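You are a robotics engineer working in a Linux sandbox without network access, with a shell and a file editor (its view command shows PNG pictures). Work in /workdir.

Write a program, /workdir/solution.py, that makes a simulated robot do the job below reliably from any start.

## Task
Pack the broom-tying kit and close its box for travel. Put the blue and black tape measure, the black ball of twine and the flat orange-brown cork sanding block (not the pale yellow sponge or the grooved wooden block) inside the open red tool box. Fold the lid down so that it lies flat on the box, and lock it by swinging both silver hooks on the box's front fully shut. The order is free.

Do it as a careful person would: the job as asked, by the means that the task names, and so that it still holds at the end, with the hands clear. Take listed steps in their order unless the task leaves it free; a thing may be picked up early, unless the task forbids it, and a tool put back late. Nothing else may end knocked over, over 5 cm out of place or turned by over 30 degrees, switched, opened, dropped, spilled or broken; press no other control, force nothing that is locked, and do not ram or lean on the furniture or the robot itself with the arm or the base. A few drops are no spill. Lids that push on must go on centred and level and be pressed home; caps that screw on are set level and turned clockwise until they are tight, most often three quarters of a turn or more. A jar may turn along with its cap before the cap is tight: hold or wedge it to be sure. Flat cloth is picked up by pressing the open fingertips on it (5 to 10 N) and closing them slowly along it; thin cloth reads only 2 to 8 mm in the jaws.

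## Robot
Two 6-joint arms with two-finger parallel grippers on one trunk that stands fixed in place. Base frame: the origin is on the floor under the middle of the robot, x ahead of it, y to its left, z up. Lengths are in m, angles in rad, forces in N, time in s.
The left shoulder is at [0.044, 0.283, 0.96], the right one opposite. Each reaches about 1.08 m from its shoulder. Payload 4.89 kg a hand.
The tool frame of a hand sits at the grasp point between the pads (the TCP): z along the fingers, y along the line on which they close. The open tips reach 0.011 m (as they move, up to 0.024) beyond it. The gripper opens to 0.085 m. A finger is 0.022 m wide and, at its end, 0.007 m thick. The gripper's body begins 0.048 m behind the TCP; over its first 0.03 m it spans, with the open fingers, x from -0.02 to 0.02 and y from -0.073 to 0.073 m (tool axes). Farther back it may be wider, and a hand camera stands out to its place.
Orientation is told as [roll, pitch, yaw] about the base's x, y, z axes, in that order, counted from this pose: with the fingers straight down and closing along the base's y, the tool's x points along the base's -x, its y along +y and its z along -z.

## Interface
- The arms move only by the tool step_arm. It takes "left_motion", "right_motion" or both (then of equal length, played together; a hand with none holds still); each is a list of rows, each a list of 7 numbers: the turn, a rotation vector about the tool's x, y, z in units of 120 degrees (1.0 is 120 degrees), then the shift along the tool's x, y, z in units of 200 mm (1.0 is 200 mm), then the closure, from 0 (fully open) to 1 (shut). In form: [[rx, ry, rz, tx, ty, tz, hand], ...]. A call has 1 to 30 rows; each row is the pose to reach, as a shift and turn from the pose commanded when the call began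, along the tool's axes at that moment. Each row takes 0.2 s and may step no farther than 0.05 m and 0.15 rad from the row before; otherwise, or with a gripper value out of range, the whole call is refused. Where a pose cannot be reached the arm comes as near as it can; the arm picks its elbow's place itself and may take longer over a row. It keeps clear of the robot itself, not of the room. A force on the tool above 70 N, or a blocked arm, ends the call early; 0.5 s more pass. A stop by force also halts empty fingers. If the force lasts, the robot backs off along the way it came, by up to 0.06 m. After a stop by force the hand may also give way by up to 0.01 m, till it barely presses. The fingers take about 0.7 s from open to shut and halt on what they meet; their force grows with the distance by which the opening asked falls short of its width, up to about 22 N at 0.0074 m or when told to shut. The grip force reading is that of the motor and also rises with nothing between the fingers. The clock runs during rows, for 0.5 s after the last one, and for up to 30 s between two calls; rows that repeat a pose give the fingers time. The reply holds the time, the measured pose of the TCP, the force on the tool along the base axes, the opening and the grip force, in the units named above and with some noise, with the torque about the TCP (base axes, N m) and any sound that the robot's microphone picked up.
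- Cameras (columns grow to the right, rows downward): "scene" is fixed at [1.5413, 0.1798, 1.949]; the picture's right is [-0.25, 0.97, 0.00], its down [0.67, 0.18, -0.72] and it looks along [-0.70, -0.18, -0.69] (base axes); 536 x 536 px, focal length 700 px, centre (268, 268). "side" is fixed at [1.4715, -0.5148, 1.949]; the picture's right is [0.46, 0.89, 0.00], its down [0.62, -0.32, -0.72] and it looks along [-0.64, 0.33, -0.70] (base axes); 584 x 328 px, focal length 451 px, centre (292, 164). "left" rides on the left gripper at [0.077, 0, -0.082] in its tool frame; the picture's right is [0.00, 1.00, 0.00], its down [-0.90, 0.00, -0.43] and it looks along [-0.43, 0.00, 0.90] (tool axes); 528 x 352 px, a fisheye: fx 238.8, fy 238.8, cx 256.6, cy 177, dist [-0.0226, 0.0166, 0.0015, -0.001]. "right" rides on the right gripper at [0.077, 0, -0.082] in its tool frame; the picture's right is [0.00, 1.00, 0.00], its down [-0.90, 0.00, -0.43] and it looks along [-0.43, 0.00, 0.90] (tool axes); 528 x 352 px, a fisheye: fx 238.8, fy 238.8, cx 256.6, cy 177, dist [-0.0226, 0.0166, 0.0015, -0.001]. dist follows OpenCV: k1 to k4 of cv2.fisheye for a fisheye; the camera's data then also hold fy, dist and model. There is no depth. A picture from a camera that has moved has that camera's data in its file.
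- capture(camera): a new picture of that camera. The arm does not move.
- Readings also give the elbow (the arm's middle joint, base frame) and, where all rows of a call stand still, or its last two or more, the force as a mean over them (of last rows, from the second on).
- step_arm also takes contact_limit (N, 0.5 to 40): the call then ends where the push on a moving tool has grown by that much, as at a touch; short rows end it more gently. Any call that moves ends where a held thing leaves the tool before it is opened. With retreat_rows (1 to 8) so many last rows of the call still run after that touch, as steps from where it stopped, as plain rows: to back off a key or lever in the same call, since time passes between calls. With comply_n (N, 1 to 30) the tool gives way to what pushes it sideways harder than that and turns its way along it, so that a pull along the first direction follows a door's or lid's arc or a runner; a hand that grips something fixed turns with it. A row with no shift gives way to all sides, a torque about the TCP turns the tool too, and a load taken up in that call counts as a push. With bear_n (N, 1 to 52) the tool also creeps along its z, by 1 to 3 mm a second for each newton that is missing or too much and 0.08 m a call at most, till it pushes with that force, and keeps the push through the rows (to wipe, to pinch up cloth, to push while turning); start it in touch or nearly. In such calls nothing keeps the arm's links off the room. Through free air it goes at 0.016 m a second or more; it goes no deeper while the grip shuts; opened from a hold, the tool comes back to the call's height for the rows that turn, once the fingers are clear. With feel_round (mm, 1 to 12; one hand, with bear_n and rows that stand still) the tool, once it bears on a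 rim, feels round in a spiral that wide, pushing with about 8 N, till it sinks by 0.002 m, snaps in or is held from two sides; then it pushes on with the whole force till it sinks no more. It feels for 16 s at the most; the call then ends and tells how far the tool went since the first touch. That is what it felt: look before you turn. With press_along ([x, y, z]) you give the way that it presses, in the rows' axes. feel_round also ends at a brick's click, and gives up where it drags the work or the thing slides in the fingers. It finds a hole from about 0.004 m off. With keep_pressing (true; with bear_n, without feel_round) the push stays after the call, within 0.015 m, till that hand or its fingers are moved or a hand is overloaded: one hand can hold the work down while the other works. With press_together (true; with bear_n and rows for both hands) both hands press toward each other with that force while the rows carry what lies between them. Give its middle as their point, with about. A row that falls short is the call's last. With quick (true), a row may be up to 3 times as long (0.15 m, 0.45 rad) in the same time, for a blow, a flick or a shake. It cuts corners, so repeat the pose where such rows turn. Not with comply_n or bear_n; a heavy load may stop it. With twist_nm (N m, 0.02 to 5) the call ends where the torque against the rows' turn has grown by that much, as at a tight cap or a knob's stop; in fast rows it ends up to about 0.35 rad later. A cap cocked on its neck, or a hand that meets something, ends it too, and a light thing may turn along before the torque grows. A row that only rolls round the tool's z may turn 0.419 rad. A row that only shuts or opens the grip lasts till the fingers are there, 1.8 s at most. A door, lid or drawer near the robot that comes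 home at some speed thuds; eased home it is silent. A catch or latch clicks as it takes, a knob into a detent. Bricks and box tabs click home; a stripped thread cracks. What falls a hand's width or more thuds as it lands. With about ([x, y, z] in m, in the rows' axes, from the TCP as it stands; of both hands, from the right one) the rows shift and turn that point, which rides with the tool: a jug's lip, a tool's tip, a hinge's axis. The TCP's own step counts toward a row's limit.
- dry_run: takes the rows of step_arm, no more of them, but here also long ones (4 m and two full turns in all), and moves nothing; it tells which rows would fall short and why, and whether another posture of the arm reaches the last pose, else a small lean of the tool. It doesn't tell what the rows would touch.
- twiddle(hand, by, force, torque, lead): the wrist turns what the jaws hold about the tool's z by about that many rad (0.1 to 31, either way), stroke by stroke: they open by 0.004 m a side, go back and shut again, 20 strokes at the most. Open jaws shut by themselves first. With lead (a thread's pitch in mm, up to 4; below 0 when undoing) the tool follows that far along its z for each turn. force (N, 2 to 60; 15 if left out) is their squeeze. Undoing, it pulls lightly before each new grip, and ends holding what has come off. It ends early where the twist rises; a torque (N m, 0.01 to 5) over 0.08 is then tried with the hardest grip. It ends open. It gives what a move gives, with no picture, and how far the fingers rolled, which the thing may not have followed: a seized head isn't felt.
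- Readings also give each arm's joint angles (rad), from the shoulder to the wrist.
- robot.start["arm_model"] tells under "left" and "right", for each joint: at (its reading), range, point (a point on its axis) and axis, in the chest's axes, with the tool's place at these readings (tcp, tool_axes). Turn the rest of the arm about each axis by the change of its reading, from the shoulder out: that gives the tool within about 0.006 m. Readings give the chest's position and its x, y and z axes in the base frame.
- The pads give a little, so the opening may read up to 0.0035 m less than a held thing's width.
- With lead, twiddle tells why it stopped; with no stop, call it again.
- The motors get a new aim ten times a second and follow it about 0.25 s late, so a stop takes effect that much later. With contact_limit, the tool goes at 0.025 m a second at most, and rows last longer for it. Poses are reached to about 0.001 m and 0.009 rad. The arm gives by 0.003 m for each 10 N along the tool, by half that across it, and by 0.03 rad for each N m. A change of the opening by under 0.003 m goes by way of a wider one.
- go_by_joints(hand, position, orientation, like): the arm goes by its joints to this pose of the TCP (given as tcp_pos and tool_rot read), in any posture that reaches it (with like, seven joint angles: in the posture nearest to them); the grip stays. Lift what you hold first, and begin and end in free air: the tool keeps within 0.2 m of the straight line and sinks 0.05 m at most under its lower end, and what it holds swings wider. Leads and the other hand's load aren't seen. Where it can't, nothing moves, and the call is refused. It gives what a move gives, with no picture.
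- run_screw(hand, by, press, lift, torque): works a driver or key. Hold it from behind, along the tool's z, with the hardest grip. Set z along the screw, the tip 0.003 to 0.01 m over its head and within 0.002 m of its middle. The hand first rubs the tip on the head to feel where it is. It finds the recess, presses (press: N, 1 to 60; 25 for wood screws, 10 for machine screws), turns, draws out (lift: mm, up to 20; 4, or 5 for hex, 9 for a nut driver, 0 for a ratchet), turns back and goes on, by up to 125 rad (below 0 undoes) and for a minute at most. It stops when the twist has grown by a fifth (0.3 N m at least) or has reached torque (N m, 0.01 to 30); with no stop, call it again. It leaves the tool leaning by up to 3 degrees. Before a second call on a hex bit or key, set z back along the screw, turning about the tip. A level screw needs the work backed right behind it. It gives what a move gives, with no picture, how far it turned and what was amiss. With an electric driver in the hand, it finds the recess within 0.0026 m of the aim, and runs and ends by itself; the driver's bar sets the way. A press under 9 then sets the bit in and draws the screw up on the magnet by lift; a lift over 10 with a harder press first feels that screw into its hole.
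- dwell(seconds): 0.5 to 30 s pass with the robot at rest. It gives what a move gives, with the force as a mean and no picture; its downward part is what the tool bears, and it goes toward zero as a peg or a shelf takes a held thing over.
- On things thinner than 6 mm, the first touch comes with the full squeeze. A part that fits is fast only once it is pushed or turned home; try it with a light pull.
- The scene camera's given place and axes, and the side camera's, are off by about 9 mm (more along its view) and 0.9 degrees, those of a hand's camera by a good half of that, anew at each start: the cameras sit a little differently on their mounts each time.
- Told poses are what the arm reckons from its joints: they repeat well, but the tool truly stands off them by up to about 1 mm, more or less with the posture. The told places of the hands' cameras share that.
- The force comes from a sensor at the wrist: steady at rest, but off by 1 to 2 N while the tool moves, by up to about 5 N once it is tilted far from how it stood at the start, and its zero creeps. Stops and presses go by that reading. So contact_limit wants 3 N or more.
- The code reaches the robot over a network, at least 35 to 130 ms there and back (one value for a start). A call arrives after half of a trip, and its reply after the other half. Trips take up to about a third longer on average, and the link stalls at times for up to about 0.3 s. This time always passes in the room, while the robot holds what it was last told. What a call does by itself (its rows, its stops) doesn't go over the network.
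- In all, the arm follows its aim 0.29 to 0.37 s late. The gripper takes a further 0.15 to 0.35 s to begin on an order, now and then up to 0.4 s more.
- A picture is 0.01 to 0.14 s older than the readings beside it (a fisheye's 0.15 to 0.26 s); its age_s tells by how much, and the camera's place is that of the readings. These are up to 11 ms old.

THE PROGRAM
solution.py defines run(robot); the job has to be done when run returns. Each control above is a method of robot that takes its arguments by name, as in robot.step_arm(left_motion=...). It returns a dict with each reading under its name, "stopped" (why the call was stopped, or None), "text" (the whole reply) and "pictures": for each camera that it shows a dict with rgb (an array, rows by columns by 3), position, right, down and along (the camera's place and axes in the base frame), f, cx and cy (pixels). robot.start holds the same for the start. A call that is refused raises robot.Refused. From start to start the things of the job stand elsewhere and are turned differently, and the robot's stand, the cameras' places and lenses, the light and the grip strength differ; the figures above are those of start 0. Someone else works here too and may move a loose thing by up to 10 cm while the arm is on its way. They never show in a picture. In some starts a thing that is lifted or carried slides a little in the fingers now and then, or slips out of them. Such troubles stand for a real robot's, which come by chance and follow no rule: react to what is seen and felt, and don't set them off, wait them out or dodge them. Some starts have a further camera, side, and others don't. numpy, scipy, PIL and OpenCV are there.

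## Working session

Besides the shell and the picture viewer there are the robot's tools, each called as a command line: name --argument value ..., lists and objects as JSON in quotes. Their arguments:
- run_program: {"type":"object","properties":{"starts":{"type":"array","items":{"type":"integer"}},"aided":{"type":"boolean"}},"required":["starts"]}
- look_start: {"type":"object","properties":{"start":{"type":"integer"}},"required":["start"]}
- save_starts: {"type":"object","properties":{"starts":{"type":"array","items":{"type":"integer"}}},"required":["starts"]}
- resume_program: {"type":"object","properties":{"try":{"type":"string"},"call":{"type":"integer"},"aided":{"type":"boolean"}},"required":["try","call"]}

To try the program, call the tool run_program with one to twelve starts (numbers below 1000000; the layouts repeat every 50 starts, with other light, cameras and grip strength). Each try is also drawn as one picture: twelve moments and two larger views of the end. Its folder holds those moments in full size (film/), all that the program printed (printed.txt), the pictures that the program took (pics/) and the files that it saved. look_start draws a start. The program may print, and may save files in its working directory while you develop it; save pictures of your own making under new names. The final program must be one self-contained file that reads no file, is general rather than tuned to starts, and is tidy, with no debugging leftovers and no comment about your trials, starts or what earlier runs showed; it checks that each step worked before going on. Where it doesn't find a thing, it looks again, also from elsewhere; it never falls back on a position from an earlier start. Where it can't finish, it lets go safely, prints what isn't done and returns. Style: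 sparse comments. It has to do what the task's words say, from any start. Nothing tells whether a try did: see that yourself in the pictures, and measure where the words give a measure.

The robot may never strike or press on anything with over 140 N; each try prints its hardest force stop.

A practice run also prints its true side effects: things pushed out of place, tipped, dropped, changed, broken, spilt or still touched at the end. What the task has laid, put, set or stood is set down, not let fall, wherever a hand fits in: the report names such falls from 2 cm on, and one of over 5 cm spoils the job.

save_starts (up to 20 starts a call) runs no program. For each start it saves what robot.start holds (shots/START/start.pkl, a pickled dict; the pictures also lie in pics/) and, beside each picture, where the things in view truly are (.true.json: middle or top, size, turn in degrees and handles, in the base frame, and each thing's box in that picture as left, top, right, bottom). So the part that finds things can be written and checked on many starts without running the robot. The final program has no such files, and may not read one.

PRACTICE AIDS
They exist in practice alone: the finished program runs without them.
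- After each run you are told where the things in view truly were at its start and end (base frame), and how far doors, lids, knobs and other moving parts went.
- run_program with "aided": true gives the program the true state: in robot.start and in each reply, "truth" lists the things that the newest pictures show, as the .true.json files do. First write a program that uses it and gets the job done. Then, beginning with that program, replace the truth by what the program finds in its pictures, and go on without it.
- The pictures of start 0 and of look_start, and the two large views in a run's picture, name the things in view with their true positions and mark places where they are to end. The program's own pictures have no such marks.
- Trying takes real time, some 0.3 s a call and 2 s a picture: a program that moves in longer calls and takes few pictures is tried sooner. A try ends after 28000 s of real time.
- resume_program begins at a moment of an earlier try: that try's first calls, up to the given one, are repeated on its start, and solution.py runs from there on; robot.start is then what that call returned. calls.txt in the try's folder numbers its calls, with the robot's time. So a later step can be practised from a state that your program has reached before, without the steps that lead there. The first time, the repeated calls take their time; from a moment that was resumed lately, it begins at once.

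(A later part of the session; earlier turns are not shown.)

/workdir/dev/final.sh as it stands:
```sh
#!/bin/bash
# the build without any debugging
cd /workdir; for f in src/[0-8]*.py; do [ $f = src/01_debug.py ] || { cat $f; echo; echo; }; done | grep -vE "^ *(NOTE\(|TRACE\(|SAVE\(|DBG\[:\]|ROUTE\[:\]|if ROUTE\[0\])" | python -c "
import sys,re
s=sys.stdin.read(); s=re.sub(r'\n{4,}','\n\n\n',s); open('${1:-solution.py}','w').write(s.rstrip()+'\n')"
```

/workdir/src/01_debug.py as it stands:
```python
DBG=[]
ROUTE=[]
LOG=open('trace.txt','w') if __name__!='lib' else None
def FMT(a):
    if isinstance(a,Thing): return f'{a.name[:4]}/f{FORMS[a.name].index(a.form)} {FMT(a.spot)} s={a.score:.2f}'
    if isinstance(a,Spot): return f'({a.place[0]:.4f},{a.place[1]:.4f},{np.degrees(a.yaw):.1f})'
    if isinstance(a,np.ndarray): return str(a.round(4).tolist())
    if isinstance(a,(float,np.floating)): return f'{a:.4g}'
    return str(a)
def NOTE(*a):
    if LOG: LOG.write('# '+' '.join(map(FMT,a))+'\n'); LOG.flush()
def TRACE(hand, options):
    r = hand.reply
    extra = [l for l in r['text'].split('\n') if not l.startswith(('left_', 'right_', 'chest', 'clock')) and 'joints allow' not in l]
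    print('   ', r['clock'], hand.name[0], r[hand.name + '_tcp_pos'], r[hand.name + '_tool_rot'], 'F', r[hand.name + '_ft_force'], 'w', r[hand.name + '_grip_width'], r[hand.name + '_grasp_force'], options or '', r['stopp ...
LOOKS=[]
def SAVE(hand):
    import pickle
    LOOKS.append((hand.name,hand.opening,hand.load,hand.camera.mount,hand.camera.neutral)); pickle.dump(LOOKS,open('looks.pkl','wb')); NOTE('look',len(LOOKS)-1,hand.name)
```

```bash
cd /workdir; dev/final.sh /tmp/final.py; sed -n 1,640p /tmp/final.py
```

```text
"""Packs the tape measure, the twine and the sanding block into the tool box, then shuts and locks it.

Everything is found by fitting simple shapes to the pictures of the two hand cameras.
A pose is a pair (place, axes) in the base frame.
"""
import copy
import functools
import heapq
import itertools

import cv2
import numpy as np
from scipy.ndimage import grey_closing
from scipy.optimize import least_squares, minimize
from scipy.spatial import ConvexHull
from scipy.spatial.transform import Rotation

MAX_OPENING = 0.085
WRIST_BEHIND = 0.242
CAMERA_PLACE = np.array([0.077, 0.0, -0.082])
CAMERA_AXES = np.array([[0, 1, 0], [-0.903, 0, -0.43], [-0.43, 0, 0.903]]).T
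FISHEYE_FIELD = 1.04
WORK_AREA = ((0.35, -0.8), (0.98, 0.8))


# ---------------------------------------------------------------- geometry

TOOL_DOWN = np.diag([-1.0, 1.0, -1.0])
X, Y, Z = np.eye(3)


def vec(*values):
    return np.array(values, float)


def unit(v):
    return v / np.sqrt(v @ v)


def cross(a, b):
    return vec(a[1] * b[2] - a[2] * b[1], a[2] * b[0] - a[0] * b[2], a[0] * b[1] - a[1] * b[0])


def spin(axis, angle):
    x, y, z = axis
    k = np.array([[0, -z, y], [z, 0, -x], [-y, x, 0]])
    return np.eye(3) + np.sin(angle) * k + (1 - np.cos(angle)) * k @ k


def tool_axes(roll=0.0, pitch=0.0, yaw=0.0):
    return spin(Z, yaw) @ spin(Y, pitch) @ spin(X, roll) @ TOOL_DOWN


def yaw_of(axes):
    return np.arctan2(-axes[0, 1], axes[1, 1])


def turn_between(a, b):
    return Rotation.from_matrix(a.T @ b).as_rotvec()


def wrap(angle, period=2 * np.pi):
    return (angle + period / 2) % period - period / 2


def corners(low, high):
    return np.array(list(itertools.product(*zip(low, high))), float)


def finger_shift(opening):
    """How far the pads stand forward of where they stand when fully open."""
    side = 0.037 - (MAX_OPENING - opening) / 2
    return np.sqrt(0.0575 ** 2 - side ** 2) - 0.044


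def gripper_parts(opening):
    h, s = opening / 2, finger_shift(opening)
    parts = [corners((-0.022, -0.04, -0.09), (0.022, 0.04, -0.048))]
    for side in (1, -1):
        pad = corners((-0.011, h, s - 0.027), (0.011, h + 0.008, s + 0.011))
        back = corners((-0.0075, h + 0.007, s - 0.027), (0.0075, h + 0.014, s + 0.001))
        knuckle = corners((-0.0135, h + 0.003, s - 0.046), (0.0135, h + 0.031, s - 0.028))
        inner = np.vstack([corners((-0.0195, h + 0.002, s - 0.039), (0.0195, h + 0.013, s - 0.028)),
                           corners((-0.0195, 0.007, -0.082), (0.0195, 0.019, -0.071))])
        outer = np.vstack([corners((-0.0135, h + 0.02, s - 0.046), (0.0135, h + 0.031, s - 0.035)),
                           corners((-0.0135, 0.05, -0.093), (0.0135, 0.061 + 0.19 * h, -0.075))])
        parts += [p * (1, side, 1) for p in (pad, back, knuckle, inner, outer)]
    return parts


# ---------------------------------------------------------------- cameras

class Camera:
    """What is learnt about a hand camera: how it sits on its mount (shift, turn), and the bench's tone in it."""

    def __init__(self):
        self.mount = np.zeros(6)
        self.neutral = np.zeros(3, np.float32)


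class View:
    """One picture of a hand camera. `in_front` lists the bodies that ride with the tool and hide a part of it."""

    def __init__(self, picture, camera, in_front):
        self.camera = camera
        self.rgb = np.asarray(picture['rgb']).astype(np.float32)
        self.told_place = np.array(picture['position'], float)
        axes = np.array([picture[k] for k in ('right', 'down', 'along')], float).T
        self.told_axes = Rotation.from_matrix(axes).as_matrix()
        self.focal = vec(picture['f'], picture.get('fy', picture['f']))
        self.centre = vec(picture['cx'], picture['cy']) - 0.5
        self.dist = np.array(picture['dist'], float)
        self.free = self._unobstructed(in_front)
        self.update()

    def update(self):
        self.place, self.axes = self.frame(self.camera.mount)
        r, g, b = np.log(blur(self.rgb, 0.8) + 6).transpose(2, 0, 1)
        # Brightness, red over green and green over blue, all counted from the bench's.
        self.tone = np.dstack([(r + g + b) / 3, r - g, g - b]) - self.camera.neutral

    def frame(self, mount):
        return (self.told_place + self.told_axes @ mount[:3],
                self.told_axes @ Rotation.from_rotvec(mount[3:]).as_matrix())

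    def _bend(self, angle):
        a2, k = angle * angle, self.dist
        return 1 + a2 * (k[0] + a2 * (k[1] + a2 * (k[2] + a2 * k[3])))

    def _pixels(self, local):
        r = np.maximum(np.hypot(local[..., 0], local[..., 1]), 1e-9)
        angle = np.minimum(np.arctan2(r, local[..., 2]), 1.6)
        return local[..., :2] * (angle * self._bend(angle) / r)[..., None] * self.focal + self.centre

    def _unobstructed(self, bodies):
        rows, cols = np.indices(self.rgb.shape[:2])
        free = np.hypot(cols - self.centre[0], rows - self.centre[1]) < self.focal[0] * FISHEYE_FIELD
        hand = np.zeros(free.shape, np.uint8)
        for body in bodies:
            pixels = self._pixels((body - CAMERA_PLACE) @ CAMERA_AXES)
            cv2.fillConvexPoly(hand, cv2.convexHull(np.round(pixels).astype(np.int32)), 1)
        return (free & (cv2.dilate(hand, disc(12)) == 0)).astype(np.uint8)

    def project(self, points):
        return self._pixels((points - self.place) @ self.axes)

    def rays(self, points):
        return (points - self.place) @ self.axes

    def read(self, image, pixels):
        """Values of an image at the pixels (rows by columns by 2), and which of them are in sight."""
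        pixels = pixels.astype(np.float32)
        return (cv2.remap(image, pixels, None, cv2.INTER_LINEAR),
                cv2.remap(self.free, pixels, None, cv2.INTER_NEAREST) > 0)

    def sample(self, image, points):
        return self.read(image, self.project(points))

    def past(self, obstacles, centre):
        """This picture, less the parts round the centre where an obstacle stands nearer."""
        distance, ahead = np.linalg.norm(centre - self.place), unit(centre - self.place)
        across = unit(cross(ahead, self.axes[:, 1]))
        steps = np.array(list(itertools.product(np.arange(-0.078, 0.08, 0.006), repeat=2)))
        points = centre - 0.02 * ahead + steps @ np.array([across, cross(ahead, across)])
        view = copy.copy(self)
        view.free = self.free.copy()
        for x, y in self.project(points[obstacles.hide(self.place, points)]):
            cv2.circle(view.free, (round(x), round(y)), round(1 + 0.005 * self.focal[0] / distance), 0, -1)
        return view

    def outline(self, points, count):
        """Pixels evenly round the outline of a convex body, and the outward direction at each."""
        local = self.rays(points)
        ahead = unit(local.sum(0))
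        across = unit(vec(ahead[2], 0, -ahead[0]))
        plane = np.array([across, cross(ahead, across)])
        flat = local @ plane.T / np.maximum(local @ ahead, 0.01)[:, None]
        hull = cv2.convexHull(flat.astype(np.float32))[:, 0]
        hull = np.vstack([hull, hull[:1]])
        run = np.r_[0, np.hypot(*np.diff(hull, axis=0).T).cumsum()]
        at = (np.arange(count) + vec(0.45, 0.55)[:, None]) * run[-1] / count
        a, b = self._pixels(np.dstack([np.interp(at, run, c) for c in hull.T]) @ plane + ahead)
        normals = (b - a)[:, ::-1] * (1, -1)
        return (a + b) / 2, normals / (np.hypot(*normals.T)[:, None] + 1e-9)


def disc(radius):
    return cv2.getStructuringElement(cv2.MORPH_ELLIPSE, (2 * radius + 1,) * 2)


def blur(image, sigma):
    return cv2.GaussianBlur(image.astype(np.float32), (0, 0), sigma)


def plane_grid(low, high, height, step):
    xs, ys = np.meshgrid(np.arange(low[0], high[0], step), np.arange(low[1], high[1], step), indexing='ij')
    return np.dstack([xs, ys, np.full_like(xs, height)])


# ---------------------------------------------------------------- calibration on the bench's texture

def bench_texture(view, grid):
    rgb = blur(view.rgb, 0.6) + 4
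    dull = (rgb.max(2) / rgb.min(2) < 1.7) & (rgb.mean(2) > 30)
    both, seen = view.sample(np.dstack([np.log(rgb.mean(2)), dull]).astype(np.float32), grid)
    offset = view.place - grid
    seen &= (both[..., 1] > 0.5) & (np.hypot(offset[..., 0], offset[..., 1]) < 1.3 * offset[..., 2])
    grain = blur(both[..., 0], 0.8) - blur(both[..., 0], 4)
    return np.clip(grain, -0.06, 0.06) * seen, seen


def bench_height(views):
    def agreement(height):
        grid = plane_grid(*WORK_AREA, height, 0.005)
        maps = [bench_texture(view, grid) for view in views]
        return sum((a * b).sum() / (np.sqrt((a[in_b] ** 2).sum() * (b[in_a] ** 2).sum()) + 0.5)
                   for (a, in_a), (b, in_b) in itertools.combinations(maps, 2))
    return max(np.arange(0.7, 1.0, 0.005), key=agreement)


def peak_offset(three):
    return 0.5 * (three[0] - three[2]) / min(three[0] - 2 * three[1] + three[2], -1e-9)


def bench_matches(views, height, reach):
    """For each pair of pictures, the rays that meet the same patches of the bench."""
    step, half = 0.002, 12
    grid = plane_grid(*WORK_AREA, height, step)
    maps = [bench_texture(view, grid) for view in views]
    clear = [cv2.blur(seen.astype(np.float32), (2 * half + 1,) * 2) > 0.97 for _, seen in maps]
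    edge, found = half + reach, []
    for a, b in itertools.combinations(range(len(views)), 2):
        points, shifts = [], []
        for i, j in edge + 16 * np.argwhere((clear[a] & clear[b])[edge:-edge:16, edge:-edge:16]):
            score = cv2.matchTemplate(maps[b][0][i - edge:i + edge + 1, j - edge:j + edge + 1],
                                      maps[a][0][i - half:i + half + 1, j - half:j + half + 1],
                                      cv2.TM_CCOEFF_NORMED)
            r, c = np.unravel_index(score.argmax(), score.shape)
            if score[r, c] > 0.5 and min(r, c) > 0 and max(r, c) < 2 * reach:
                points.append(grid[i, j])
                shifts.append(step * vec(r - reach + peak_offset(score[r - 1:r + 2, c]),
                                         c - reach + peak_offset(score[r, c - 1:c + 2]), 0))
        if len(points) >= 4:
            found.append((a, views[a].rays(np.array(points)), b, views[b].rays(np.add(points, shifts))))
    return found


def calibrate(views, cameras):
    """Learns the cameras' mounts and tones. Returns the bench's height and how many patches of it agree."""
    def gaps(x, matches):
        frames = [view.frame(x[:-1].reshape(-1, 6)[cameras.index(view.camera)]) for view in views]

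        def landing(k, rays):
            place, rays = frames[k][0], rays @ frames[k][1].T
            return place[:2] + rays[:, :2] * (x[-1] - place[2]) / rays[:, 2:]
        return np.concatenate([landing(a, rays_a) - landing(b, rays_b) for a, rays_a, b, rays_b in matches])

    prior = np.tile([0.005] * 3 + [0.01] * 3, len(cameras))
    x = np.r_[np.concatenate([camera.mount for camera in cameras]), bench_height(views[::2])]
    for reach, scale in ((12, 0.002), (4, 0.0006)):
        matches = bench_matches(views, x[-1], reach)
        if not matches:
            return x[-1], 0
        x = least_squares(lambda x: np.r_[gaps(x, matches).ravel() / scale, x[:-1] / prior],
                          x, loss='cauchy', x_scale=0.005).x
        for camera, mount in zip(cameras, x[:-1].reshape(-1, 6)):
            camera.mount = mount
        for view in views:
            view.update()

    grid = plane_grid(*WORK_AREA, x[-1], 0.005)
    for camera in cameras:
        tones = np.vstack([view.sample(view.tone, grid)[0][bench_texture(view, grid)[1]]
                           for view in views if view.camera is camera])
        # Glare only ever turns the bench bluer.
        camera.neutral = camera.neutral + np.float32([np.median(tones[:, 0]), *np.percentile(tones[:, 1:], 70, axis=0)])
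    for view in views:
        view.update()
    return x[-1], int((np.linalg.norm(gaps(x, matches), axis=1) < 0.0012).sum())


# ---------------------------------------------------------------- the things' shapes

def rod(start, end, radius):
    angles = np.arange(12) * np.pi / 6
    return np.array([(x, radius * np.cos(a), radius * np.sin(a)) for x in (start, end) for a in angles])


def tray(depth, rounding):
    """Corner points of the box's body or lid: a rim at z = 0, and rounded edges at the given depth."""
    radius, angles = 0.01, np.linspace(0, np.pi / 2, 4)
    rings = [(radius, 0)] + [(radius - rounding * (1 - np.cos(a)), depth - np.sign(depth) * rounding * (1 - np.sin(a)))
                             for a in angles]
    return np.array([(*((BOX_HALF - radius + r * vec(np.cos(a), np.sin(a))) * sides), z)
                     for r, z in rings for a in angles for sides in itertools.product((-1, 1), repeat=2)])


class Form:
    """One way in which a thing can rest. `grips` lists (direction of closing, height of the grasp point);
    `rolls` tells that it can roll along its own x."""

    def __init__(self, points, grips, tipped=None, round_=False, rolls=False):
        points = points if tipped is None else points @ spin(tipped, np.pi / 2).T
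        low, high = points.min(0), points.max(0)
        self.points = points - vec((low[0] + high[0]) / 2, (low[1] + high[1]) / 2, low[2])
        self.size, self.grips, self.tipped = high - low, grips, tipped is not None
        self.round, self.rolls = round_, rolls


BLOCK = corners((-0.055, -0.031, 0), (0.055, 0.031, 0.03))
TAPE = np.array([(x, y, z) for y in (-0.016, 0.016) for x, z in
                 [(-0.035, 0), (0.035, 0)] + [(0.036 * np.cos(a), 0.031 + 0.036 * np.sin(a))
                                              for a in np.linspace(0, np.pi, 11)]])
BALL = np.array([(r * np.cos(a), r * np.sin(a), 0.035 + side * z) for a in np.arange(20) * np.pi / 10
                 for r, z in ((0.0378, 0.008), (0.0365, 0.022), (0.033, 0.031), (0.028, 0.035)) for side in (1, -1)])
LENGTHWISE, CROSSWISE = 0.0, np.pi / 2

FORMS = {
    'sanding block': [Form(BLOCK, [(CROSSWISE, 0.022)]),
                      Form(BLOCK, [(CROSSWISE, 0.04)], tipped=X),
                      Form(BLOCK, [(LENGTHWISE, 0.085)], tipped=Y)],
    'tape measure': [Form(TAPE, [(CROSSWISE, 0.038), (CROSSWISE, 0.054), (LENGTHWISE, 0.027)], rolls=True),
                     Form(TAPE, [(LENGTHWISE, 0.022), (CROSSWISE, 0.022)], tipped=X)],
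    'ball of twine': [Form(BALL, [(a, 0.034) for a in np.arange(12) * np.pi / 12], round_=True),
                      Form(BALL, [(LENGTHWISE, 0.036), (CROSSWISE, 0.036)], tipped=X, rolls=True)],
}

# The box's frame: under the middle of its bottom, x toward the hinge.
BOX_HALF = vec(0.1, 0.2)
BOX_HEIGHT, BOX_WALL, BOX_FLOOR = 0.12, 0.004, 0.004
BOX_BODY = tray(-BOX_HEIGHT, 0.009) + BOX_HEIGHT * Z
HINGE, LID_LENGTH, LID_DEPTH, LID_OPEN = vec(0.102, 0, 0.12), 0.202, 0.045, np.radians(105)
LID = tray(LID_DEPTH, 0.005) - HINGE[0] * X
LID_HANDLE = corners((-0.108, -0.06, LID_DEPTH), (-0.096, 0.06, 0.085))
HOOK_PIVOTS, HOOK_OPEN = (vec(-0.106, -0.12, 0.085), vec(-0.106, 0.12, 0.085)), np.radians(60)
HOOK = (corners((-0.006, -0.0125, -0.011), (0.006, 0.011, 0.066)),
        corners((-0.022, -0.0125, 0.044), (0, -0.008, 0.062)))

# The cordless drill that stands among the things; its frame is on the bench, x along the bit.
DRILL_AXIS = vec(0, 0, 0.198)
DRILL_HOUSING = rod(-0.0755, 0.055, 0.029) + DRILL_AXIS
DRILL_CHUCK = np.vstack([rod(0.055, 0.077, 0.025), rod(0.077, 0.125, 0.021)]) + DRILL_AXIS
DRILL_BIT = rod(0.125, 0.2, 0.004) + DRILL_AXIS
DRILL_GRIP = corners((-0.035, -0.017, 0.068), (0.035, 0.017, 0.175))
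DRILL_BATTERY = np.vstack([corners((-0.048, -0.038, 0), (0.06, 0.038, 0.048)),
                           corners((-0.045, -0.034, 0.048), (0.052, 0.034, 0.068))])


class Spot:
    def __init__(self, x, y, yaw, z):
        self.place, self.yaw, self.axes = vec(x, y, z), yaw, spin(Z, yaw)

    def out(self, points):
        return points @ self.axes.T + self.place

    def into(self, points):
        return (points - self.place) @ self.axes


def inside(box, points, margin=0.0):
    return bool((np.abs(box.into(points)[..., :2]) < BOX_HALF - margin).all())


def swung_lid(points, angle):
    return HINGE + points @ spin(Y, angle).T


class Solid:
    """A convex body, kept as the planes that touch it from 26 sides."""
    SIDES = np.array([unit(vec(*side)) for side in itertools.product((-1, 0, 1), repeat=3) if any(side)])

    def __init__(self, points, axes=np.eye(3), radius=0.0):
        self.normals = self.SIDES @ axes.T
        self.offsets = (points @ self.normals.T).max(0) + radius


class Obstacles:
    def __init__(self, solids):
        self.planes = np.float32([np.c_[solid.normals, -solid.offsets] for solid in solids]).reshape(-1, 4)

    def distances(self, points):
        flat = np.ones((4, points.size // 3), np.float32)
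        flat[:3] = points.reshape(-1, 3).T
        beyond = (self.planes @ flat).reshape(-1, len(Solid.SIDES), flat.shape[1])
        return beyond.max(1).min(0).reshape(points.shape[:-1])

    def hide(self, eye, points):
        start = (self.planes @ np.r_[eye, 1]).reshape(-1, len(Solid.SIDES), 1)
        rate = (self.planes[:, :3] @ (points - eye).T).reshape(-1, len(Solid.SIDES), len(points)) + 1e-9
        enter = np.where(rate < 0, -start / rate, 0).max(1)
        return (enter < np.where(rate > 0, -start / rate, 1).min(1).clip(0, 1)).any(0)

    def clearance(self, spheres, pose):
        return (self.distances(spheres[:, :3] @ pose[1].T + pose[0]) - spheres[:, 3]).min()


def box_solids(box, lid_angle):
    (x, y), w = BOX_HALF, BOX_WALL
    walls = [corners((x - w, -y, 0), (x, y, BOX_HEIGHT)), corners((-x, y - w, 0), (x, y, BOX_HEIGHT))]
    parts = walls + [wall * (-1, -1, 1) for wall in walls]
    swings = [spin(X, angle) for angle in ((HOOK_OPEN,) if lid_angle else (HOOK_OPEN, 0))]
    hooks = [Solid(box.out(pivot + part @ swing.T), box.axes @ swing)
             for pivot in HOOK_PIVOTS for part in HOOK for swing in swings]
    lid = [Solid(box.out(swung_lid(part, lid_angle)), box.axes @ spin(Y, lid_angle)) for part in (LID, LID_HANDLE)]
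    return [Solid(box.out(part), box.axes) for part in parts] + hooks + lid


def drill_solids(drill):
    parts = (DRILL_HOUSING, DRILL_CHUCK, DRILL_BIT, DRILL_GRIP, DRILL_BATTERY)
    return [Solid(drill.out(part), drill.axes, 0.003) for part in parts] if drill else []


# ---------------------------------------------------------------- finding things in the pictures

def ramp(values, low, high):
    return np.clip((values - low) / (high - low), 0, 1)


def redness(tone):
    return ramp(tone[..., 1], 0.2, 0.5) * ramp(tone[..., 2] - 0.5 * tone[..., 1], 0.1, -0.05)


def purpleness(tone):
    red, green = tone[..., 1], tone[..., 2]
    return ramp(red - green, 0.1, 0.2) * ramp(green, -0.05, -0.12) * ramp(red, 0.35, 0.25)


def corkness(tone):
    return ramp(tone[..., 1] + tone[..., 2], 0.15, 0.4) * ramp(tone[..., 2], 0.05, 0.2) * ramp(tone[..., 0], -0.5, -0.1)


def blueness(tone):
    return ramp(-tone[..., 1] - tone[..., 2], 0.25, 0.55) * ramp(-tone[..., 2], 0.12, 0.3)


def darkness(tone):
    return ramp(-tone[..., 0], 0.15, 0.9) * ramp(tone[..., 1], 0.3, 0.15)


def drop_in(measure):
    return lambda inner, outer: measure(inner) - measure(outer)


def soften(step, scale):
    return step / (np.abs(step) + scale)


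def dark_edge(inner, outer):
    step = outer - inner
    colour = np.abs(step[..., 1]) * redness(outer) + np.maximum(step[..., 1] + step[..., 2] - 0.1, 0) * 0.5
    return soften(step[..., 0] * (1 - redness(outer)) + colour, 0.15) * ramp(inner[..., 1], 0.6, 0.3)


def red_edge(inner, outer):
    return soften(inner[..., 1] - outer[..., 1], 0.6) * redness(inner)


def cork_edge(inner, outer):
    step = inner - outer
    return soften(step[..., 2] + step[..., 1] * (1 - 2 * redness(outer)) + 0.2 * np.abs(step[..., 0]), 0.15)


def edge_score(views, bodies, width, count=48):
    total, seen = 0.0, 0.0
    for points, measure in bodies:
        tones, in_sight = [], []
        middle = points.mean(0)
        for view in views:
            pixels, normals = view.outline(points, count)
            normals *= width * max(1, 0.33 / np.linalg.norm(middle - view.place))
            tone, free = view.read(view.tone, np.array([pixels - normals, pixels + normals]))
            tones.append(tone)
            in_sight.append(free.all(0))
        in_sight = np.concatenate(in_sight)
        total += measure(*np.concatenate(tones, 1))[in_sight].sum()
        seen += in_sight.sum()
    return total / (seen + 0.15 * count * len(bodies))


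def placed(spot, bodies):
    return [(spot.out(points), measure) for points, measure in bodies]


def fit(views, bodies, start, stages, turns=True, pull=0.0):
    """Moves a spot till the bodies' outlines lie on edges. `stages` lists (edge width in pixels, step in m);
    `pull` holds it near the start where the pictures leave it free."""
    span = max(np.abs(points[:, :2]).max() for points, _ in bodies)
    x, z, n = vec(*start.place[:2], start.yaw * span), start.place[2], 3 if turns else 2

    def spot(part):
        return Spot(*part[:2], part[2] / span if turns else 0.0, z)

    def misfit(part, width):
        return pull * ((part[:2] - start.place[:2]) ** 2).sum() - edge_score(views, placed(spot(part), bodies), width)

    for width, step in stages:
        best = minimize(misfit, x[:n], (width,), 'Nelder-Mead', options=dict(
            initial_simplex=x[:n] + step * np.vstack([np.zeros(n), np.eye(n)]), xatol=step / 10, fatol=1, maxfev=80))
        x[:n] = best.x
    return spot(x), -best.fun


def from_above(views, grid, obstacles=None):
    layers = [view.sample(view.tone, grid) for view in views]
    if obstacles:
        coarse = grid[::2, ::2]
        for view, (_, seen) in zip(views, layers):
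            hidden = obstacles.hide(view.place, coarse.reshape(-1, 3)).reshape(coarse.shape[:2])
            seen &= ~hidden.repeat(2, 0).repeat(2, 1)[:grid.shape[0], :grid.shape[1]]
    return layers


def consensus(layers, measure):
    return sum(measure(tone) * seen for tone, seen in layers) / np.maximum(sum(seen for _, seen in layers), 2)


def wider_than(score, radius):
    return cv2.morphologyEx(blur(score, 1), cv2.MORPH_OPEN, disc(radius))


def peaks(score, grid, radius, floor, most):
    top = (score >= cv2.dilate(score, np.ones((2 * radius + 1,) * 2))) & (score > floor)
    return grid[top][np.argsort(-score[top])][:most]


def box_bodies(lid_angle):
    parts = [BOX_BODY, swung_lid(LID, lid_angle)]
    return [(part, red_edge) for part in (parts if lid_angle else [np.vstack(parts)])]


def find_box(views, bench, lid_angle):
    grid = plane_grid(*WORK_AREA, bench + BOX_HEIGHT / 2, 0.005)
    red = consensus(from_above(views, grid), redness) > 0.75
    count, labels, stats, _ = cv2.connectedComponentsWithStats(red.astype(np.uint8))
    if count < 2:
        return None, 0.0
    points = grid[labels == 1 + stats[1:, cv2.CC_STAT_AREA].argmax()]
    x, y = np.percentile(points[:, 0], 3) + BOX_HALF[0], np.median(points[:, 1])
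    return max((fit(views, box_bodies(lid_angle), Spot(x, y, yaw, bench), ((12, 0.02), (4, 0.005), (1.5, 0.002)))
                for yaw in (-0.25, 0, 0.25)), key=lambda found: found[1])


def hook_angle(view, box, pivot):
    edges = ([(-0.0125, z, -1) for z in np.linspace(0, 0.042, 22)]
             + [(-0.0045, z, 1) for z in np.linspace(0.014, 0.042, 14)])
    angles, shifts = np.radians(np.arange(-15, 76)), np.arange(-0.005, 0.0051, 0.0005)
    red = []
    for offset in (0.0012, -0.0012):
        points = np.array([[(0, y + outward * offset + shift, z) for y, z, outward in edges] for shift in shifts])
        swung = np.vstack([points @ spin(X, angle).T for angle in angles])
        tone, seen = view.sample(view.tone, box.out(pivot + swung))
        red.append(np.where(seen, ramp(tone[..., 1], 0.1, 1.0), 0))
    contrast = (red[0] - red[1]).mean(1).reshape(len(angles), -1).max(1)
    return angles[contrast.argmax()] if contrast.max() > 0.1 else None


def find_drill(views, bench):
    grid = plane_grid(*WORK_AREA, bench + DRILL_AXIS[2], 0.005)
    bodies = [(DRILL_HOUSING, drop_in(purpleness)), (DRILL_CHUCK, dark_edge), (DRILL_BATTERY, dark_edge)]
    purple = blur(consensus(from_above(views, grid), purpleness), 5)
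    spots = [Spot(x + dx, y + dy, yaw, bench) for x, y, _ in peaks(purple, grid, 15, 0.15, 1)
             for dx, dy in itertools.product(np.linspace(-0.04, 0.04, 5), repeat=2)
             for yaw in np.arange(16) * np.pi / 8]
    spots.sort(key=lambda spot: -edge_score(views, placed(spot, bodies), 7, 24))
    drill, score = max((fit(views, bodies, spot, ((6, 0.012), (3, 0.005))) for spot in spots[:8]),
                       key=lambda found: found[1], default=(None, 0.0))
    return drill if score > 0.25 else None


class Thing:
    def __init__(self, name, form, spot, score=0.0, views=()):
        self.name, self.form, self.spot, self.score, self.views = name, form, spot, score, list(views)
        self.points = spot.out(form.points)
        self.centre = spot.place + form.size[2] / 2 * Z
        self.solid = Solid(self.points, spot.axes)


def apart(a, b):
    return np.linalg.norm(a.centre - b.centre if a.form.round else a.points - b.points, axis=-1).max()


def clear_views(views, obstacles, place, share=0.55):
    clear = []
    for view in sorted(views, key=lambda view: np.linalg.norm(view.place - place)):
        if len(clear) < 5 and np.linalg.norm(view.place - place) < 0.65:
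            view = view.past(obstacles, place + 0.03 * Z)
            if view.read(view.tone, view.outline(place + 0.8 * BALL, 24)[0][None])[1].mean() > share:
                clear.append(view)
    return clear


def colour_match(name, views, points):
    tones = [np.zeros((1, 3))]
    for view in views:
        pixels, _ = view.outline(points, 48)
        tone, seen = view.read(view.tone, np.linspace(pixels.mean(0), pixels, 14)[2:-1])
        tones.append(tone[seen])
    cork, blue, dark, red = (f(np.concatenate(tones)).mean() for f in (corkness, blueness, darkness, redness))
    if name == 'sanding block':
        return ramp(cork, 0.35, 0.8)
    plain = ramp(cork + red, 0.4, 0.15) * ramp(dark, 0.03, 0.15)
    return plain * (ramp(blue, 0.0, 0.04) if name == 'tape measure' else ramp(blue, 0.1, 0.03))


def edge_of(name):
    return cork_edge if name == 'sanding block' else dark_edge


def fit_thing(name, form, views, start):
    spot, score = fit(views, [(form.points, edge_of(name))], start, ((4, 0.008), (2, 0.003)), not form.round)
    return Thing(name, form, spot, score, views)


def search_at(name, form, views, place):
    spots = [Spot(place[0] + dx, place[1] + dy, yaw, place[2])
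             for dx, dy in itertools.product((-0.012, 0, 0.012), repeat=2)
             for yaw in np.arange(1 if form.round else 8) * np.pi / 8]
    spots.sort(key=lambda spot: -edge_score(views, [(spot.out(form.points), edge_of(name))], 5, 32))
    found = [fit_thing(name, form, views, spot) for spot in spots[:3]]
    for thing in found:
        thing.score *= colour_match(name, views, thing.points) * (1 if len(views) > 1 else 0.6)
    return max(found, key=lambda thing: thing.score)


def likely_places(views, bench, obstacles):
    grid = plane_grid(*WORK_AREA, bench + 0.025, 0.005)
    layers, free = from_above(views, grid, obstacles), obstacles.distances(grid) > 0.008
    cork, blue, dark = (consensus(layers, measure) for measure in (corkness, blueness, lambda t: darkness(t) ** 0.5))
    scores = {'sanding block': blur(cork, 4), 'tape measure': 5 * blur(blue, 4),
              'ball of twine': blur(wider_than(dark, 5) - wider_than(dark, 11), 3)}
    return {name: peaks(score * free, grid, 7, 0.04, 7) for name, score in scores.items()}


def sightings(name, places, views, box, obstacles):
    found = []
    for place in places:
        place[2] = box.place[2] + BOX_FLOOR * inside(box, place)
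        clear = clear_views(views, obstacles, place)
        found += [search_at(name, form, clear, place) for form in FORMS[name] if clear]
    return [thing for thing in found if obstacles.distances(thing.centre) > 0.005]
```

```bash
cd /workdir; dev/final.sh /tmp/final2.py; sed -n 640,1075p /tmp/final2.py
```

```text
    return [thing for thing in found if obstacles.distances(thing.centre) > 0.005]


# ---------------------------------------------------------------- arms

class Chain:
    JOINTS = [0, 1, 3, 4, 5, 6]
    RAISED = vec(0, -0.1, 1.35, 1.45, np.pi / 2, 0)

    def __init__(self, model, chest):
        self.at, limits, self.points, self.axes = (
            np.array(model[key], float)[self.JOINTS] for key in ('at', 'range', 'point', 'axis'))
        self.low = np.maximum(limits[:, 0] + 0.1, (-9, -9, 0.3, -9, 0.3, -9))
        self.high = np.minimum(limits[:, 1] - 0.1, (9, 9, 9, 9, np.pi - 0.3, 9))
        self.points += chest
        self.axes /= np.linalg.norm(self.axes, axis=1, keepdims=True)
        self.tcp = np.array(model['tcp']) + chest
        self.tool = Rotation.from_matrix(np.array(model['tool_axes']).T).as_matrix()

    def forward(self, q):
        """The tool's pose, and a point on each joint's axis with that axis."""
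        turn, shift, points, axes = np.eye(3), np.zeros(3), [], []
        for point, axis, angle in zip(self.points, self.axes, q - self.at):
            points.append(turn @ point + shift)
            axes.append(turn @ axis)
            turn = turn @ spin(axis, angle)
            shift = points[-1] - turn @ point
        return (turn @ self.tcp + shift, turn @ self.tool), np.array(points), np.array(axes)

    def within_reach(self, pose):
        return np.linalg.norm(pose[0] - WRIST_BEHIND * pose[1][:, 2] - self.points[0]) < 0.915

    def inverse(self, pose, q=None):
        if not self.within_reach(pose):
            return None
        q = vec(0, 0.3, 1.5, 1.3, np.pi / 2, 0) if q is None else q
        for _ in range(20):
            (place, tool), points, axes = self.forward(q)
            error = np.r_[pose[0] - place, 0.3 * tool @ turn_between(tool, pose[1])]
            if np.abs(error).max() < 3e-4:
                return q if self.low[5] < q[5] < self.high[5] else None
            jacobian = np.vstack([np.cross(axes, place - points).T, 0.3 * axes.T])
            change = jacobian.T @ np.linalg.solve(jacobian @ jacobian.T + 1e-4 * np.eye(6), error)
            q = q + change / max(1, np.abs(change[:5]).max() / 0.5)
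            q = np.r_[np.clip(q, self.low, self.high)[:5], wrap(q[5])]
        return None

    def follow(self, way):
        joints = []
        for pose in way:
            q = self.inverse(pose, joints[-1] if joints else None)
            if q is None or joints and np.abs(q - joints[-1]).max() > 1.5:
                return None
            joints.append(q)
        return joints

    def raised(self, q, share):
        return q + share * (self.RAISED - q) * (0, 1, 1, 1, 1, 0)

    def links(self, q):
        """The tool's pose, and the arm's bends from the elbow to the wrist."""
        pose, points, _ = self.forward(q)
        return pose, np.array([*points[2:5], pose[0] - WRIST_BEHIND * pose[1][:, 2]])


def interpolate(start, way, step, turn):
    poses = []
    for (p0, r0), (p1, r1) in zip([start] + way, way):
        swing = turn_between(r0, r1)
        n = max(1, int(np.ceil(max(np.linalg.norm(p1 - p0) / step, np.linalg.norm(swing) / turn))))
        poses += [(p0 + (p1 - p0) * k / n, r0 @ Rotation.from_rotvec(swing * k / n).as_matrix())
                  for k in range(1, n + 1)]
    return poses


def paced(way, step, turn):
    fine, poses = interpolate(way[0], way[1:], step / 8, turn / 8), [way[0]]
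    for pose, ahead in zip(fine, fine[1:]):
        place, axes = poses[-1]
        if np.linalg.norm(ahead[0] - place) > step or np.linalg.norm(turn_between(axes, ahead[1])) > turn:
            poses.append(pose)
    return poses[1:] + way[-1:]


class Hand:
    def __init__(self, robot, name):
        self.robot, self.name, self.reply = robot, name, robot.start
        self.chain = Chain(robot.start['arm_model'][name], np.array(robot.start['chest position']))
        self.camera = Camera()
        self.closure = float(np.clip(1 - self.opening / MAX_OPENING, 0, 1))
        self.load = None

    def reading(self, key):
        return np.array(self.reply[f'{self.name}_{key}'], float)

    @property
    def pose(self):
        return self.reading('tcp_pos'), tool_axes(*self.reading('tool_rot'))

    @property
    def joints(self):
        return self.reading('joint angles')[Chain.JOINTS]

    @property
    def opening(self):
        return float(self.reading('grip_width'))

    def play(self, poses, **options):
        """Runs through the poses, one a row. False if the arm was stopped or fell short."""
        place, axes = self.pose
        for i in range(0, len(poses), 24):
            part = poses[i:i + 24]
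            rows = [np.r_[turn_between(axes, r) / np.radians(120), (p - place) @ axes / 0.2, self.closure].tolist()
                    for p, r in part]
            self.reply = self.robot.step_arm(**{self.name + '_motion': rows}, **options)
            if self.reply['stopped'] or 'out of reach' in self.reply['text']:
                return False
            place, axes = part[-1]
        return True

    def move(self, way, step=0.035, turn=0.12, **options):
        poses = interpolate(self.pose, list(way), step, turn)
        return self.play(poses + poses[-1:], **options)

    def back_off(self, distance):
        place, axes = self.pose
        self.move([(place - distance * axes[:, 2], axes)], step=0.015)

    def set_opening(self, width):
        self.closure = float(np.clip(1 - width / MAX_OPENING, 0, 1))
        self.play([self.pose] * 4)

    def look(self):
        picture = self.robot.capture(camera=self.name)['pictures'][self.name]
        return View(picture, self.camera, gripper_parts(self.opening) + ([] if self.load is None else [self.load]))


# ---------------------------------------------------------------- planning

OVER_RIM = (BOX_HEIGHT + 0.03) * Z
CARRY_HEIGHT, SAG, SQUEEZE, RELEASE = 0.035, 0.011, 0.013, 0.014
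TILTS = np.radians([0, 7, -7, 14, -14, 21, -21, 30, -30, 42, -42])


def spheres_of(points):
    """Spheres (x, y, z, radius) of no size all over the surface that the points span."""
    ends = points[ConvexHull(points).simplices]
    every = np.vstack([points, np.linspace(ends, np.roll(ends, 1, axis=1), 9).reshape(-1, 3)])
    first = np.unique(np.round(every / 0.014), axis=0, return_index=True)[1]
    kept = every[np.union1d(first, np.arange(len(points)))]
    return np.c_[kept, np.zeros(len(kept))]


@functools.lru_cache(None)
def hand_spheres(millimetres):
    camera = corners((0.064, -0.016, -0.114), (0.097, 0.016, -0.078))
    bracket = corners((0.03, -0.016, -0.122), (0.085, 0.016, -0.103))
    socket = corners((-0.052, -0.016, -0.118), (-0.03, 0.016, -0.08))
    base = rod(0.082, 0.11, 0.041) @ spin(Y, np.pi / 2).T
    wrist = [(0, 0, -z, 0.042) for z in np.arange(0.12, WRIST_BEHIND, 0.02)]
    parts = gripper_parts(millimetres / 1000) + [camera, bracket, socket, base]
    return np.vstack([spheres_of(part) for part in parts] + [wrist])


def body_of(opening, load=None):
    spheres = hand_spheres(round(opening * 1000))
    return spheres if load is None else np.vstack([spheres, spheres_of(load)])


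def lowest(body, pose):
    return pose[0][2] + (body[:, :3] @ pose[1][2] - body[:, 3]).min()


def shifted(pose, shift):
    return pose[0] + shift, pose[1]


def arm_clearance(obstacles, hand, q):
    bends = hand.chain.links(q)[1]
    housings = np.linspace(1.2 * bends[1:3] - 0.2 * bends[2:], 1.2 * bends[2:] - 0.2 * bends[1:3], 9)
    return obstacles.distances(np.vstack([*housings, np.linspace(bends[0], bends[1], 14)])).min() - 0.048


def arm_solids(hand):
    (place, axes), bends = hand.chain.links(hand.joints)
    return [Solid(bends[i:i + 2], radius=0.09) for i in range(3)] + [Solid(np.array([bends[3], place]), axes, 0.1)]


def joint_steps(stops):
    steps = []
    for a, b in zip(stops, stops[1:]):
        count = np.ceil((np.abs(b - a) / (0.04, 0.04, 0.04, 0.06, 0.06, 0.11)).max())
        steps += list(np.linspace(a, b, int(count) + 1)[1:])
    return steps


def find_route(hand, goal, body, obstacles, floor):
    """Poses that take the hand to the joint angles `goal`. It rises on the way no more than it must,
    and tries detours at random where that isn't enough."""
    def room(q):
        pose = hand.chain.forward(q)[0]
        return min(obstacles.clearance(body, pose), lowest(body, pose) - floor, arm_clearance(obstacles, hand, q))

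    def free(steps, margin):
        first, last = (min(end, margin) - 0.004 for end in ends)
        return all(room(steps[i]) > min(margin, first + 0.002 * i, last + 0.002 * (len(steps) - 1 - i))
                   for i in sorted(range(len(steps)), key=lambda i: min(i, len(steps) - 1 - i)))

    start, chance = hand.joints, np.random.default_rng(0)
    ends = room(start), room(goal)
    for margin, scatter, rounds in ((0.035, 0, 1), (0.02, 0, 1), (0.02, 0.12, 8), (0.012, 0, 1), (0.012, 0.2, 8)):
        for shares in rounds * sorted(itertools.product((0, 0.15, 0.35, 0.6, 1), repeat=2), key=sum):
            vias = [np.clip(hand.chain.raised(q, share) + chance.normal(0, scatter, 6), hand.chain.low, hand.chain.high)
                    for q, share in zip((start, goal), shares)]
            steps = joint_steps([start, *vias, goal])
            if free(steps, margin):
                return [hand.chain.forward(q)[0] for q in steps]
    return None


def tightness(room):
    return 0.02 / (np.clip(room, -0.002, 0.025) + 0.004) - 0.02 / 0.029


class Grasp:
    """A way to grip a thing. The jaws turn the thing by `skew` as they shut."""

    def __init__(self, thing, direction, height, side, tilt, slide, skew, spare):
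        form, yaw = thing.form, thing.spot.yaw + direction + skew + side * np.pi / 2
        self.thing, self.tilt, self.turn = thing, tilt, -direction - side * np.pi / 2
        self.width = np.ptp(form.points @ spin(Z, direction)[:, 0])
        self.opening = min(self.width / np.cos(skew) + 0.035 * abs(np.tan(skew)) + spare, MAX_OPENING)
        place = thing.spot.place + spin(Z, yaw - skew) @ vec(slide, 0, height)
        pose = place, tool_axes(0, tilt, yaw)
        self.pose = shifted(pose, Z * max(0, thing.spot.place[2] + 0.005 - lowest(body_of(self.width), pose)))
        self.load = (thing.points - self.pose[0]) @ spin(Z, skew).T @ self.pose[1]
        self.way_out, self.room = None, 0.0

    def rolls_off(self, yaw):
        """From 0 to 1: how squarely the thing would roll toward the bench's edge with the tool at that yaw."""
        return self.thing.form.rolls * abs(np.cos(yaw + self.turn))

    def find_way_out(self, obstacles):
        """Poses that lead from here out into free air, for the open hand as for the lifted thing."""
        body, cargo, itself = body_of(self.opening), spheres_of(self.load), Obstacles([self.thing.solid])
        beside = min(itself.clearance(body, self.pose), 0.008) - 0.001
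        around = min(obstacles.clearance(cargo, self.pose), 0.01) - 0.002
        above = self.thing.spot.place[2] + max(self.thing.form.size[2] + 0.025, 0.09)
        way, heading, closing = [self.pose], -self.pose[1][:, 2], self.pose[1][:, 1]
        directions = np.array([heading, Z] + [spin(Z, a) @ spin(closing, lean) @ Z
                                              for lean in (0.5, 1.1) for a in np.arange(8) * np.pi / 4])
        while len(way) < 20:
            options = []
            for direction in directions[np.argsort(-directions @ (heading + Z))]:
                ahead = shifted(way[-1], 0.015 * direction)
                if itself.clearance(body, ahead) > beside:
                    room, load_room = obstacles.clearance(body, ahead), obstacles.clearance(cargo, ahead)
                    if room > 0 and load_room > around:
                        worth = min(room, 0.025) + 0.3 * min(load_room, 0.025) + 0.005 * direction @ (heading + Z)
                        options.append((worth, room, load_room, ahead, direction))
                        if min(room, load_room) > 0.022:
                            break
            if not options:
                return
            _, room, load_room, ahead, heading = max(options, key=lambda option: option[0])
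            way.append(ahead)
            self.room = min(self.room, room)
            if min(room, load_room) > 0.022 and lowest(body, ahead) > above:
                self.way_out = way
                return


def grasp_choices(thing):
    """Yields (awkwardness, arguments of Grasp)."""
    form = thing.form
    for rank, (direction, height) in enumerate(form.grips):
        reach = 0 if form.round else 0.3 * (np.ptp(form.points @ spin(Z, direction)[:, 1]) - 0.03)
        width = np.ptp(form.points @ spin(Z, direction)[:, 0])
        skews = [0] + [a for a in (0.22, -0.22, 0.45, -0.45) if width < 0.075 - 0.05 * abs(a) and not form.round]
        spares = [0.024] + [0.012] * int(width < 0.068)
        for side, tilt, slide, skew, spare in itertools.product((-1, 1), TILTS, {0, reach, -reach}, skews, spares):
            cost = 1.5 * tilt ** 2 + 20 * abs(slide) + 3 * abs(skew) + 0.5 * (spare < 0.02)
            yield cost + 0.3 * rank * (not form.round), (thing, direction, height, side, tilt, slide, skew, spare)


def plan_place(hand, grasp, box, obstacles, keep_free, shunned):
    """The cost and the pose of the best place in the box for the gripped thing, standing as it stood.
    A stretch `keep_free` long is left at the box's right end, which both arms reach, for what is still to come."""
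    fingers, cargo = body_of(min(grasp.width + RELEASE, MAX_OPENING)), spheres_of(grasp.load)
    options = []
    for yaw in box.yaw + np.arange(16) * np.pi / 8:
        axes = tool_axes(0, grasp.tilt, yaw)
        points = grasp.load @ axes.T
        foot = vec(*(points.min(0) + points.max(0))[:2] / 2, points[:, 2].min())
        for x, y in itertools.product(np.arange(-0.045, 0.05, 0.015), np.arange(-0.14, 0.15, 0.02)):
            pose = box.out(vec(x, y, BOX_FLOOR)) - foot, axes
            if hand.chain.within_reach(shifted(pose, OVER_RIM)):
                free = box.into(points + pose[0])[:, 1].min() + BOX_HALF[1]
                crowding = 25 * max(keep_free - free, 0) + 2 * max(keep_free + 0.05 - free, 0) if keep_free else 0
                failures = sum(np.linalg.norm(place - pose[0]) < 0.06 for place, _ in shunned)
                options.append((crowding + 2 * failures + 0.8 * grasp.rolls_off(yaw) + 0.3 * abs(y) + abs(x), pose))
    best = np.inf, None
    for cost, pose in sorted(options, key=lambda option: option[0]):
        if cost > best[0]:
            break
        room = obstacles.clearance(cargo, pose) - 0.004
        if room > 0.002 and cost + tightness(room) < best[0]:
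            room = min(room, obstacles.clearance(fingers, pose))
            if room > 0.002 and cost + tightness(room) < best[0]:
                joints = hand.chain.follow([shifted(pose, OVER_RIM), pose])
                if joints and min(arm_clearance(obstacles, hand, q) for q in joints) > 0.015:
                    best = cost + tightness(room), pose
    return best


def low_way(body, start, goal, swing, bow, turning, box, obstacles):
    """A way to the goal over the box's rim that is as low as may be till there. It bends aside by `bow`,
    and turns by `swing` between the two shares `turning` of its length."""
    run = (goal[0] - start[0] + 1e-6) * (1, 1, 0)
    steps = np.arange(int((np.linalg.norm(run) + abs(bow)) / 0.014) + 8)
    first, last = (obstacles.clearance(body, pose) - 0.002 for pose in (start, goal))
    way, height = [start], box.place[2] + CARRY_HEIGHT + start[0][2] - lowest(body, start)
    for step in steps[1:-1]:
        share = step / steps[-1]
        place = start[0] + share * run + bow * np.sin(np.pi * share) * unit(cross(Z, run))
        pose = (vec(*place[:2], goal[0][2] if inside(box, place) else height),
                spin(Z, swing * ramp(share, *turning)) @ start[1])
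        need = min(0.032, first + 0.001 * step, last + 0.001 * (steps[-1] - step))
        while (lack := need - obstacles.clearance(body, pose)) > 0:
            pose = shifted(pose, max(lack, 0.008) * Z)
        way.append(pose)
    way.append(goal)
    heights = grey_closing([place[2] for place, _ in way], 5, mode='nearest')
    heights = (heights - 0.04 * np.abs(steps - steps[:, None])).max(1)
    return [start] + [(vec(*place[:2], z), axes) for (place, axes), z in zip(way, heights)] + [goal]


def plan_carry(hand, grasp, goal, box, obstacles):
    """Poses that take the gripped thing to the goal level, low and well away from the bench's edge, or None."""
    def harm_of_falling(pose):
        near_edge = 1 + 5 * max(box.place[0] - pose[0][0], 0)
        exposed = 0.1 if inside(box, pose[0], 0.03) else near_edge * (1 + 3 * grasp.rolls_off(yaw_of(pose[1])))
        return exposed * (pose[0][2] - grasp.pose[0][2]) ** 2

    load = np.vstack([grasp.load, grasp.load - SAG * Z @ grasp.pose[1]])
    body, floor = body_of(grasp.width, load), box.place[2] + CARRY_HEIGHT
    count = next((i + 1 for i, pose in enumerate(grasp.way_out)
                  if lowest(body, pose) > floor - 0.01 and obstacles.clearance(body, pose) > 0.02), None)
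    for lift in grasp.way_out[:count], grasp.way_out:
        start = lift[-1]
        first, last = hand.chain.inverse(start, hand.joints), hand.chain.inverse(goal)
        if first is None or last is None:
            continue
        swing = np.diff(np.unwrap([yaw_of(hand.chain.forward(q)[0][1]) for q in np.linspace(first, last, 9)])).sum()
        ways = [paced(low_way(body, start, goal, swing, bow, turning, box, obstacles), 0.035, 0.135)
                for bow in (0, 0.05, -0.05, 0.11, -0.11) for turning in ((0, 0.15), (0.15, 0.35), (0, 0.7), (0.7, 1))]
        least = min(obstacles.clearance(body, start), obstacles.clearance(body, goal), 0.023) - 0.004
        for way in sorted(ways, key=lambda way: sum(map(harm_of_falling, way))):
            joints = hand.chain.follow([start] + way)
            if (joints and min(arm_clearance(obstacles, hand, q) for q in joints) > 0.015
                    and all(obstacles.clearance(body, pose) > least for pose in interpolate(start, way, 0.012, 0.1))):
                return lift[1:] + way
    return None


def plan_pick(hands, thing, obstacles, place_cost):
    """The cost, the hand and the grasp that suit best. Each choice is looked into only while it may yet win."""
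    def closer_looks(cost, choice, hand):
        grasp = grasps[choice] = grasps.get(choice) or Grasp(*choice)
        body = body_of(grasp.opening)
        if not hand.chain.within_reach(grasp.pose) or itself.clearance(body, grasp.pose) < 0.001:
            return
        if not grasp.way_out:
            grasp.room = obstacles.clearance(body, grasp.pose)
        if grasp.room < 0:
            return
        yield cost + tightness(grasp.room), None
        q = hand.chain.inverse(grasp.pose)
        if q is None or arm_clearance(obstacles, hand, q) < 0:
            return
        cost += 0.06 * abs(q[5] - hand.joints[5]) + 0.4 * (hand is not hands[0])
        yield cost + tightness(min(grasp.room, arm_clearance(obstacles, hand, q))), None
        if not grasp.way_out:
            grasp.find_way_out(obstacles)
        joints = grasp.way_out and hand.chain.follow(grasp.way_out[::-2])
        room = min(grasp.room, *(arm_clearance(obstacles, hand, q) for q in [q] + joints)) if joints else -1
        if room > 0:
            cost += tightness(room)
            yield cost, None
            yield cost + place_cost(hand, grasp), (hand, grasp)

    itself, grasps, order = Obstacles([thing.solid]), {}, itertools.count()
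    queue = sorted((cost, next(order), None, closer_looks(cost, choice, hand))
                   for cost, choice in grasp_choices(thing) for hand in hands)
    while queue and queue[0][0] < np.inf:
        cost, _, result, looks = heapq.heappop(queue)
        if result:
            return (cost, *result)
        for cost, result in itertools.islice(looks, 1):
            heapq.heappush(queue, (cost, next(order), result, looks))
    return np.inf, None, None


def drag_choices(thing, obstacles):
    """Yields ways (above, on top, drawn aside, above) for the shut fingers, those that gain most room first."""
    fingers, cargo = body_of(0), spheres_of(thing.points)

    def room(shift):
        return obstacles.clearance(cargo, (shift, np.eye(3)))

    def nears_edge(shift):
        return thing.centre[0] + shift[0] < min(thing.centre[0] - 0.005, WORK_AREA[0][0] + 0.1)

    headings = np.arange(16) * np.pi / 8
    for shift in sorted((spin(Z, heading) @ X * 0.045 for heading in headings), key=room, reverse=True):
        if room(shift) < room(0 * shift) + 0.01 or room(shift / 3) < room(0 * shift) or nears_edge(shift):
            continue
        for tilt, yaw in itertools.product((0, 0.25, -0.25, 0.5, -0.5), wrap(headings[::2])):
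            axes = tool_axes(0, tilt, yaw)
            top = thing.spot.place + thing.form.size[2] * Z - 0.024 * axes[:, 2], axes
            way = [shifted(top, step) for step in (-0.1 * axes[:, 2], 0 * shift, shift, shift - 0.1 * axes[:, 2])]
            if all(obstacles.clearance(fingers, pose) > 0.006 for pose in interpolate(way[0], way, 0.015, 1)):
                yield way


# ---------------------------------------------------------------- the job

# Viewpoints as (x, y, z, pitch, yaw) of the tool; those of the box count from the box.
VIEWPOINTS = {
    'left': [(0.55, 0.15, 1.22, 0, 0), (0.55, 0.22, 1.2, 0, 1), (0.55, 0.3, 1.14, -0.55, 0),
             (0.55, 0.4, 1.2, 0, -1), (0.5, 0.5, 1.22, 0, -0.6)],
    'right': [(0.55, -0.1, 1.2, 0, 0), (0.62, -0.15, 1.2, 0, -1), (0.52, -0.25, 1.14, -0.55, 0),
              (0.62, -0.35, 1.2, 0, 1), (0.55, -0.42, 1.2, 0, 0)]}
FURTHER_VIEWPOINTS = {
    'left': [(0.68, 0.1, 1.23, 0, -1.4), (0.68, 0.3, 1.23, 0, 1.4), (0.42, 0.2, 1.15, 0.2, 0), (0.65, 0.55, 1.2, 0, 0)],
    'right': [(0.42, -0.1, 1.15, 0.2, 0), (0.74, -0.1, 1.21, 0, -1.5), (0.76, -0.25, 1.19, -0.2, 0),
```

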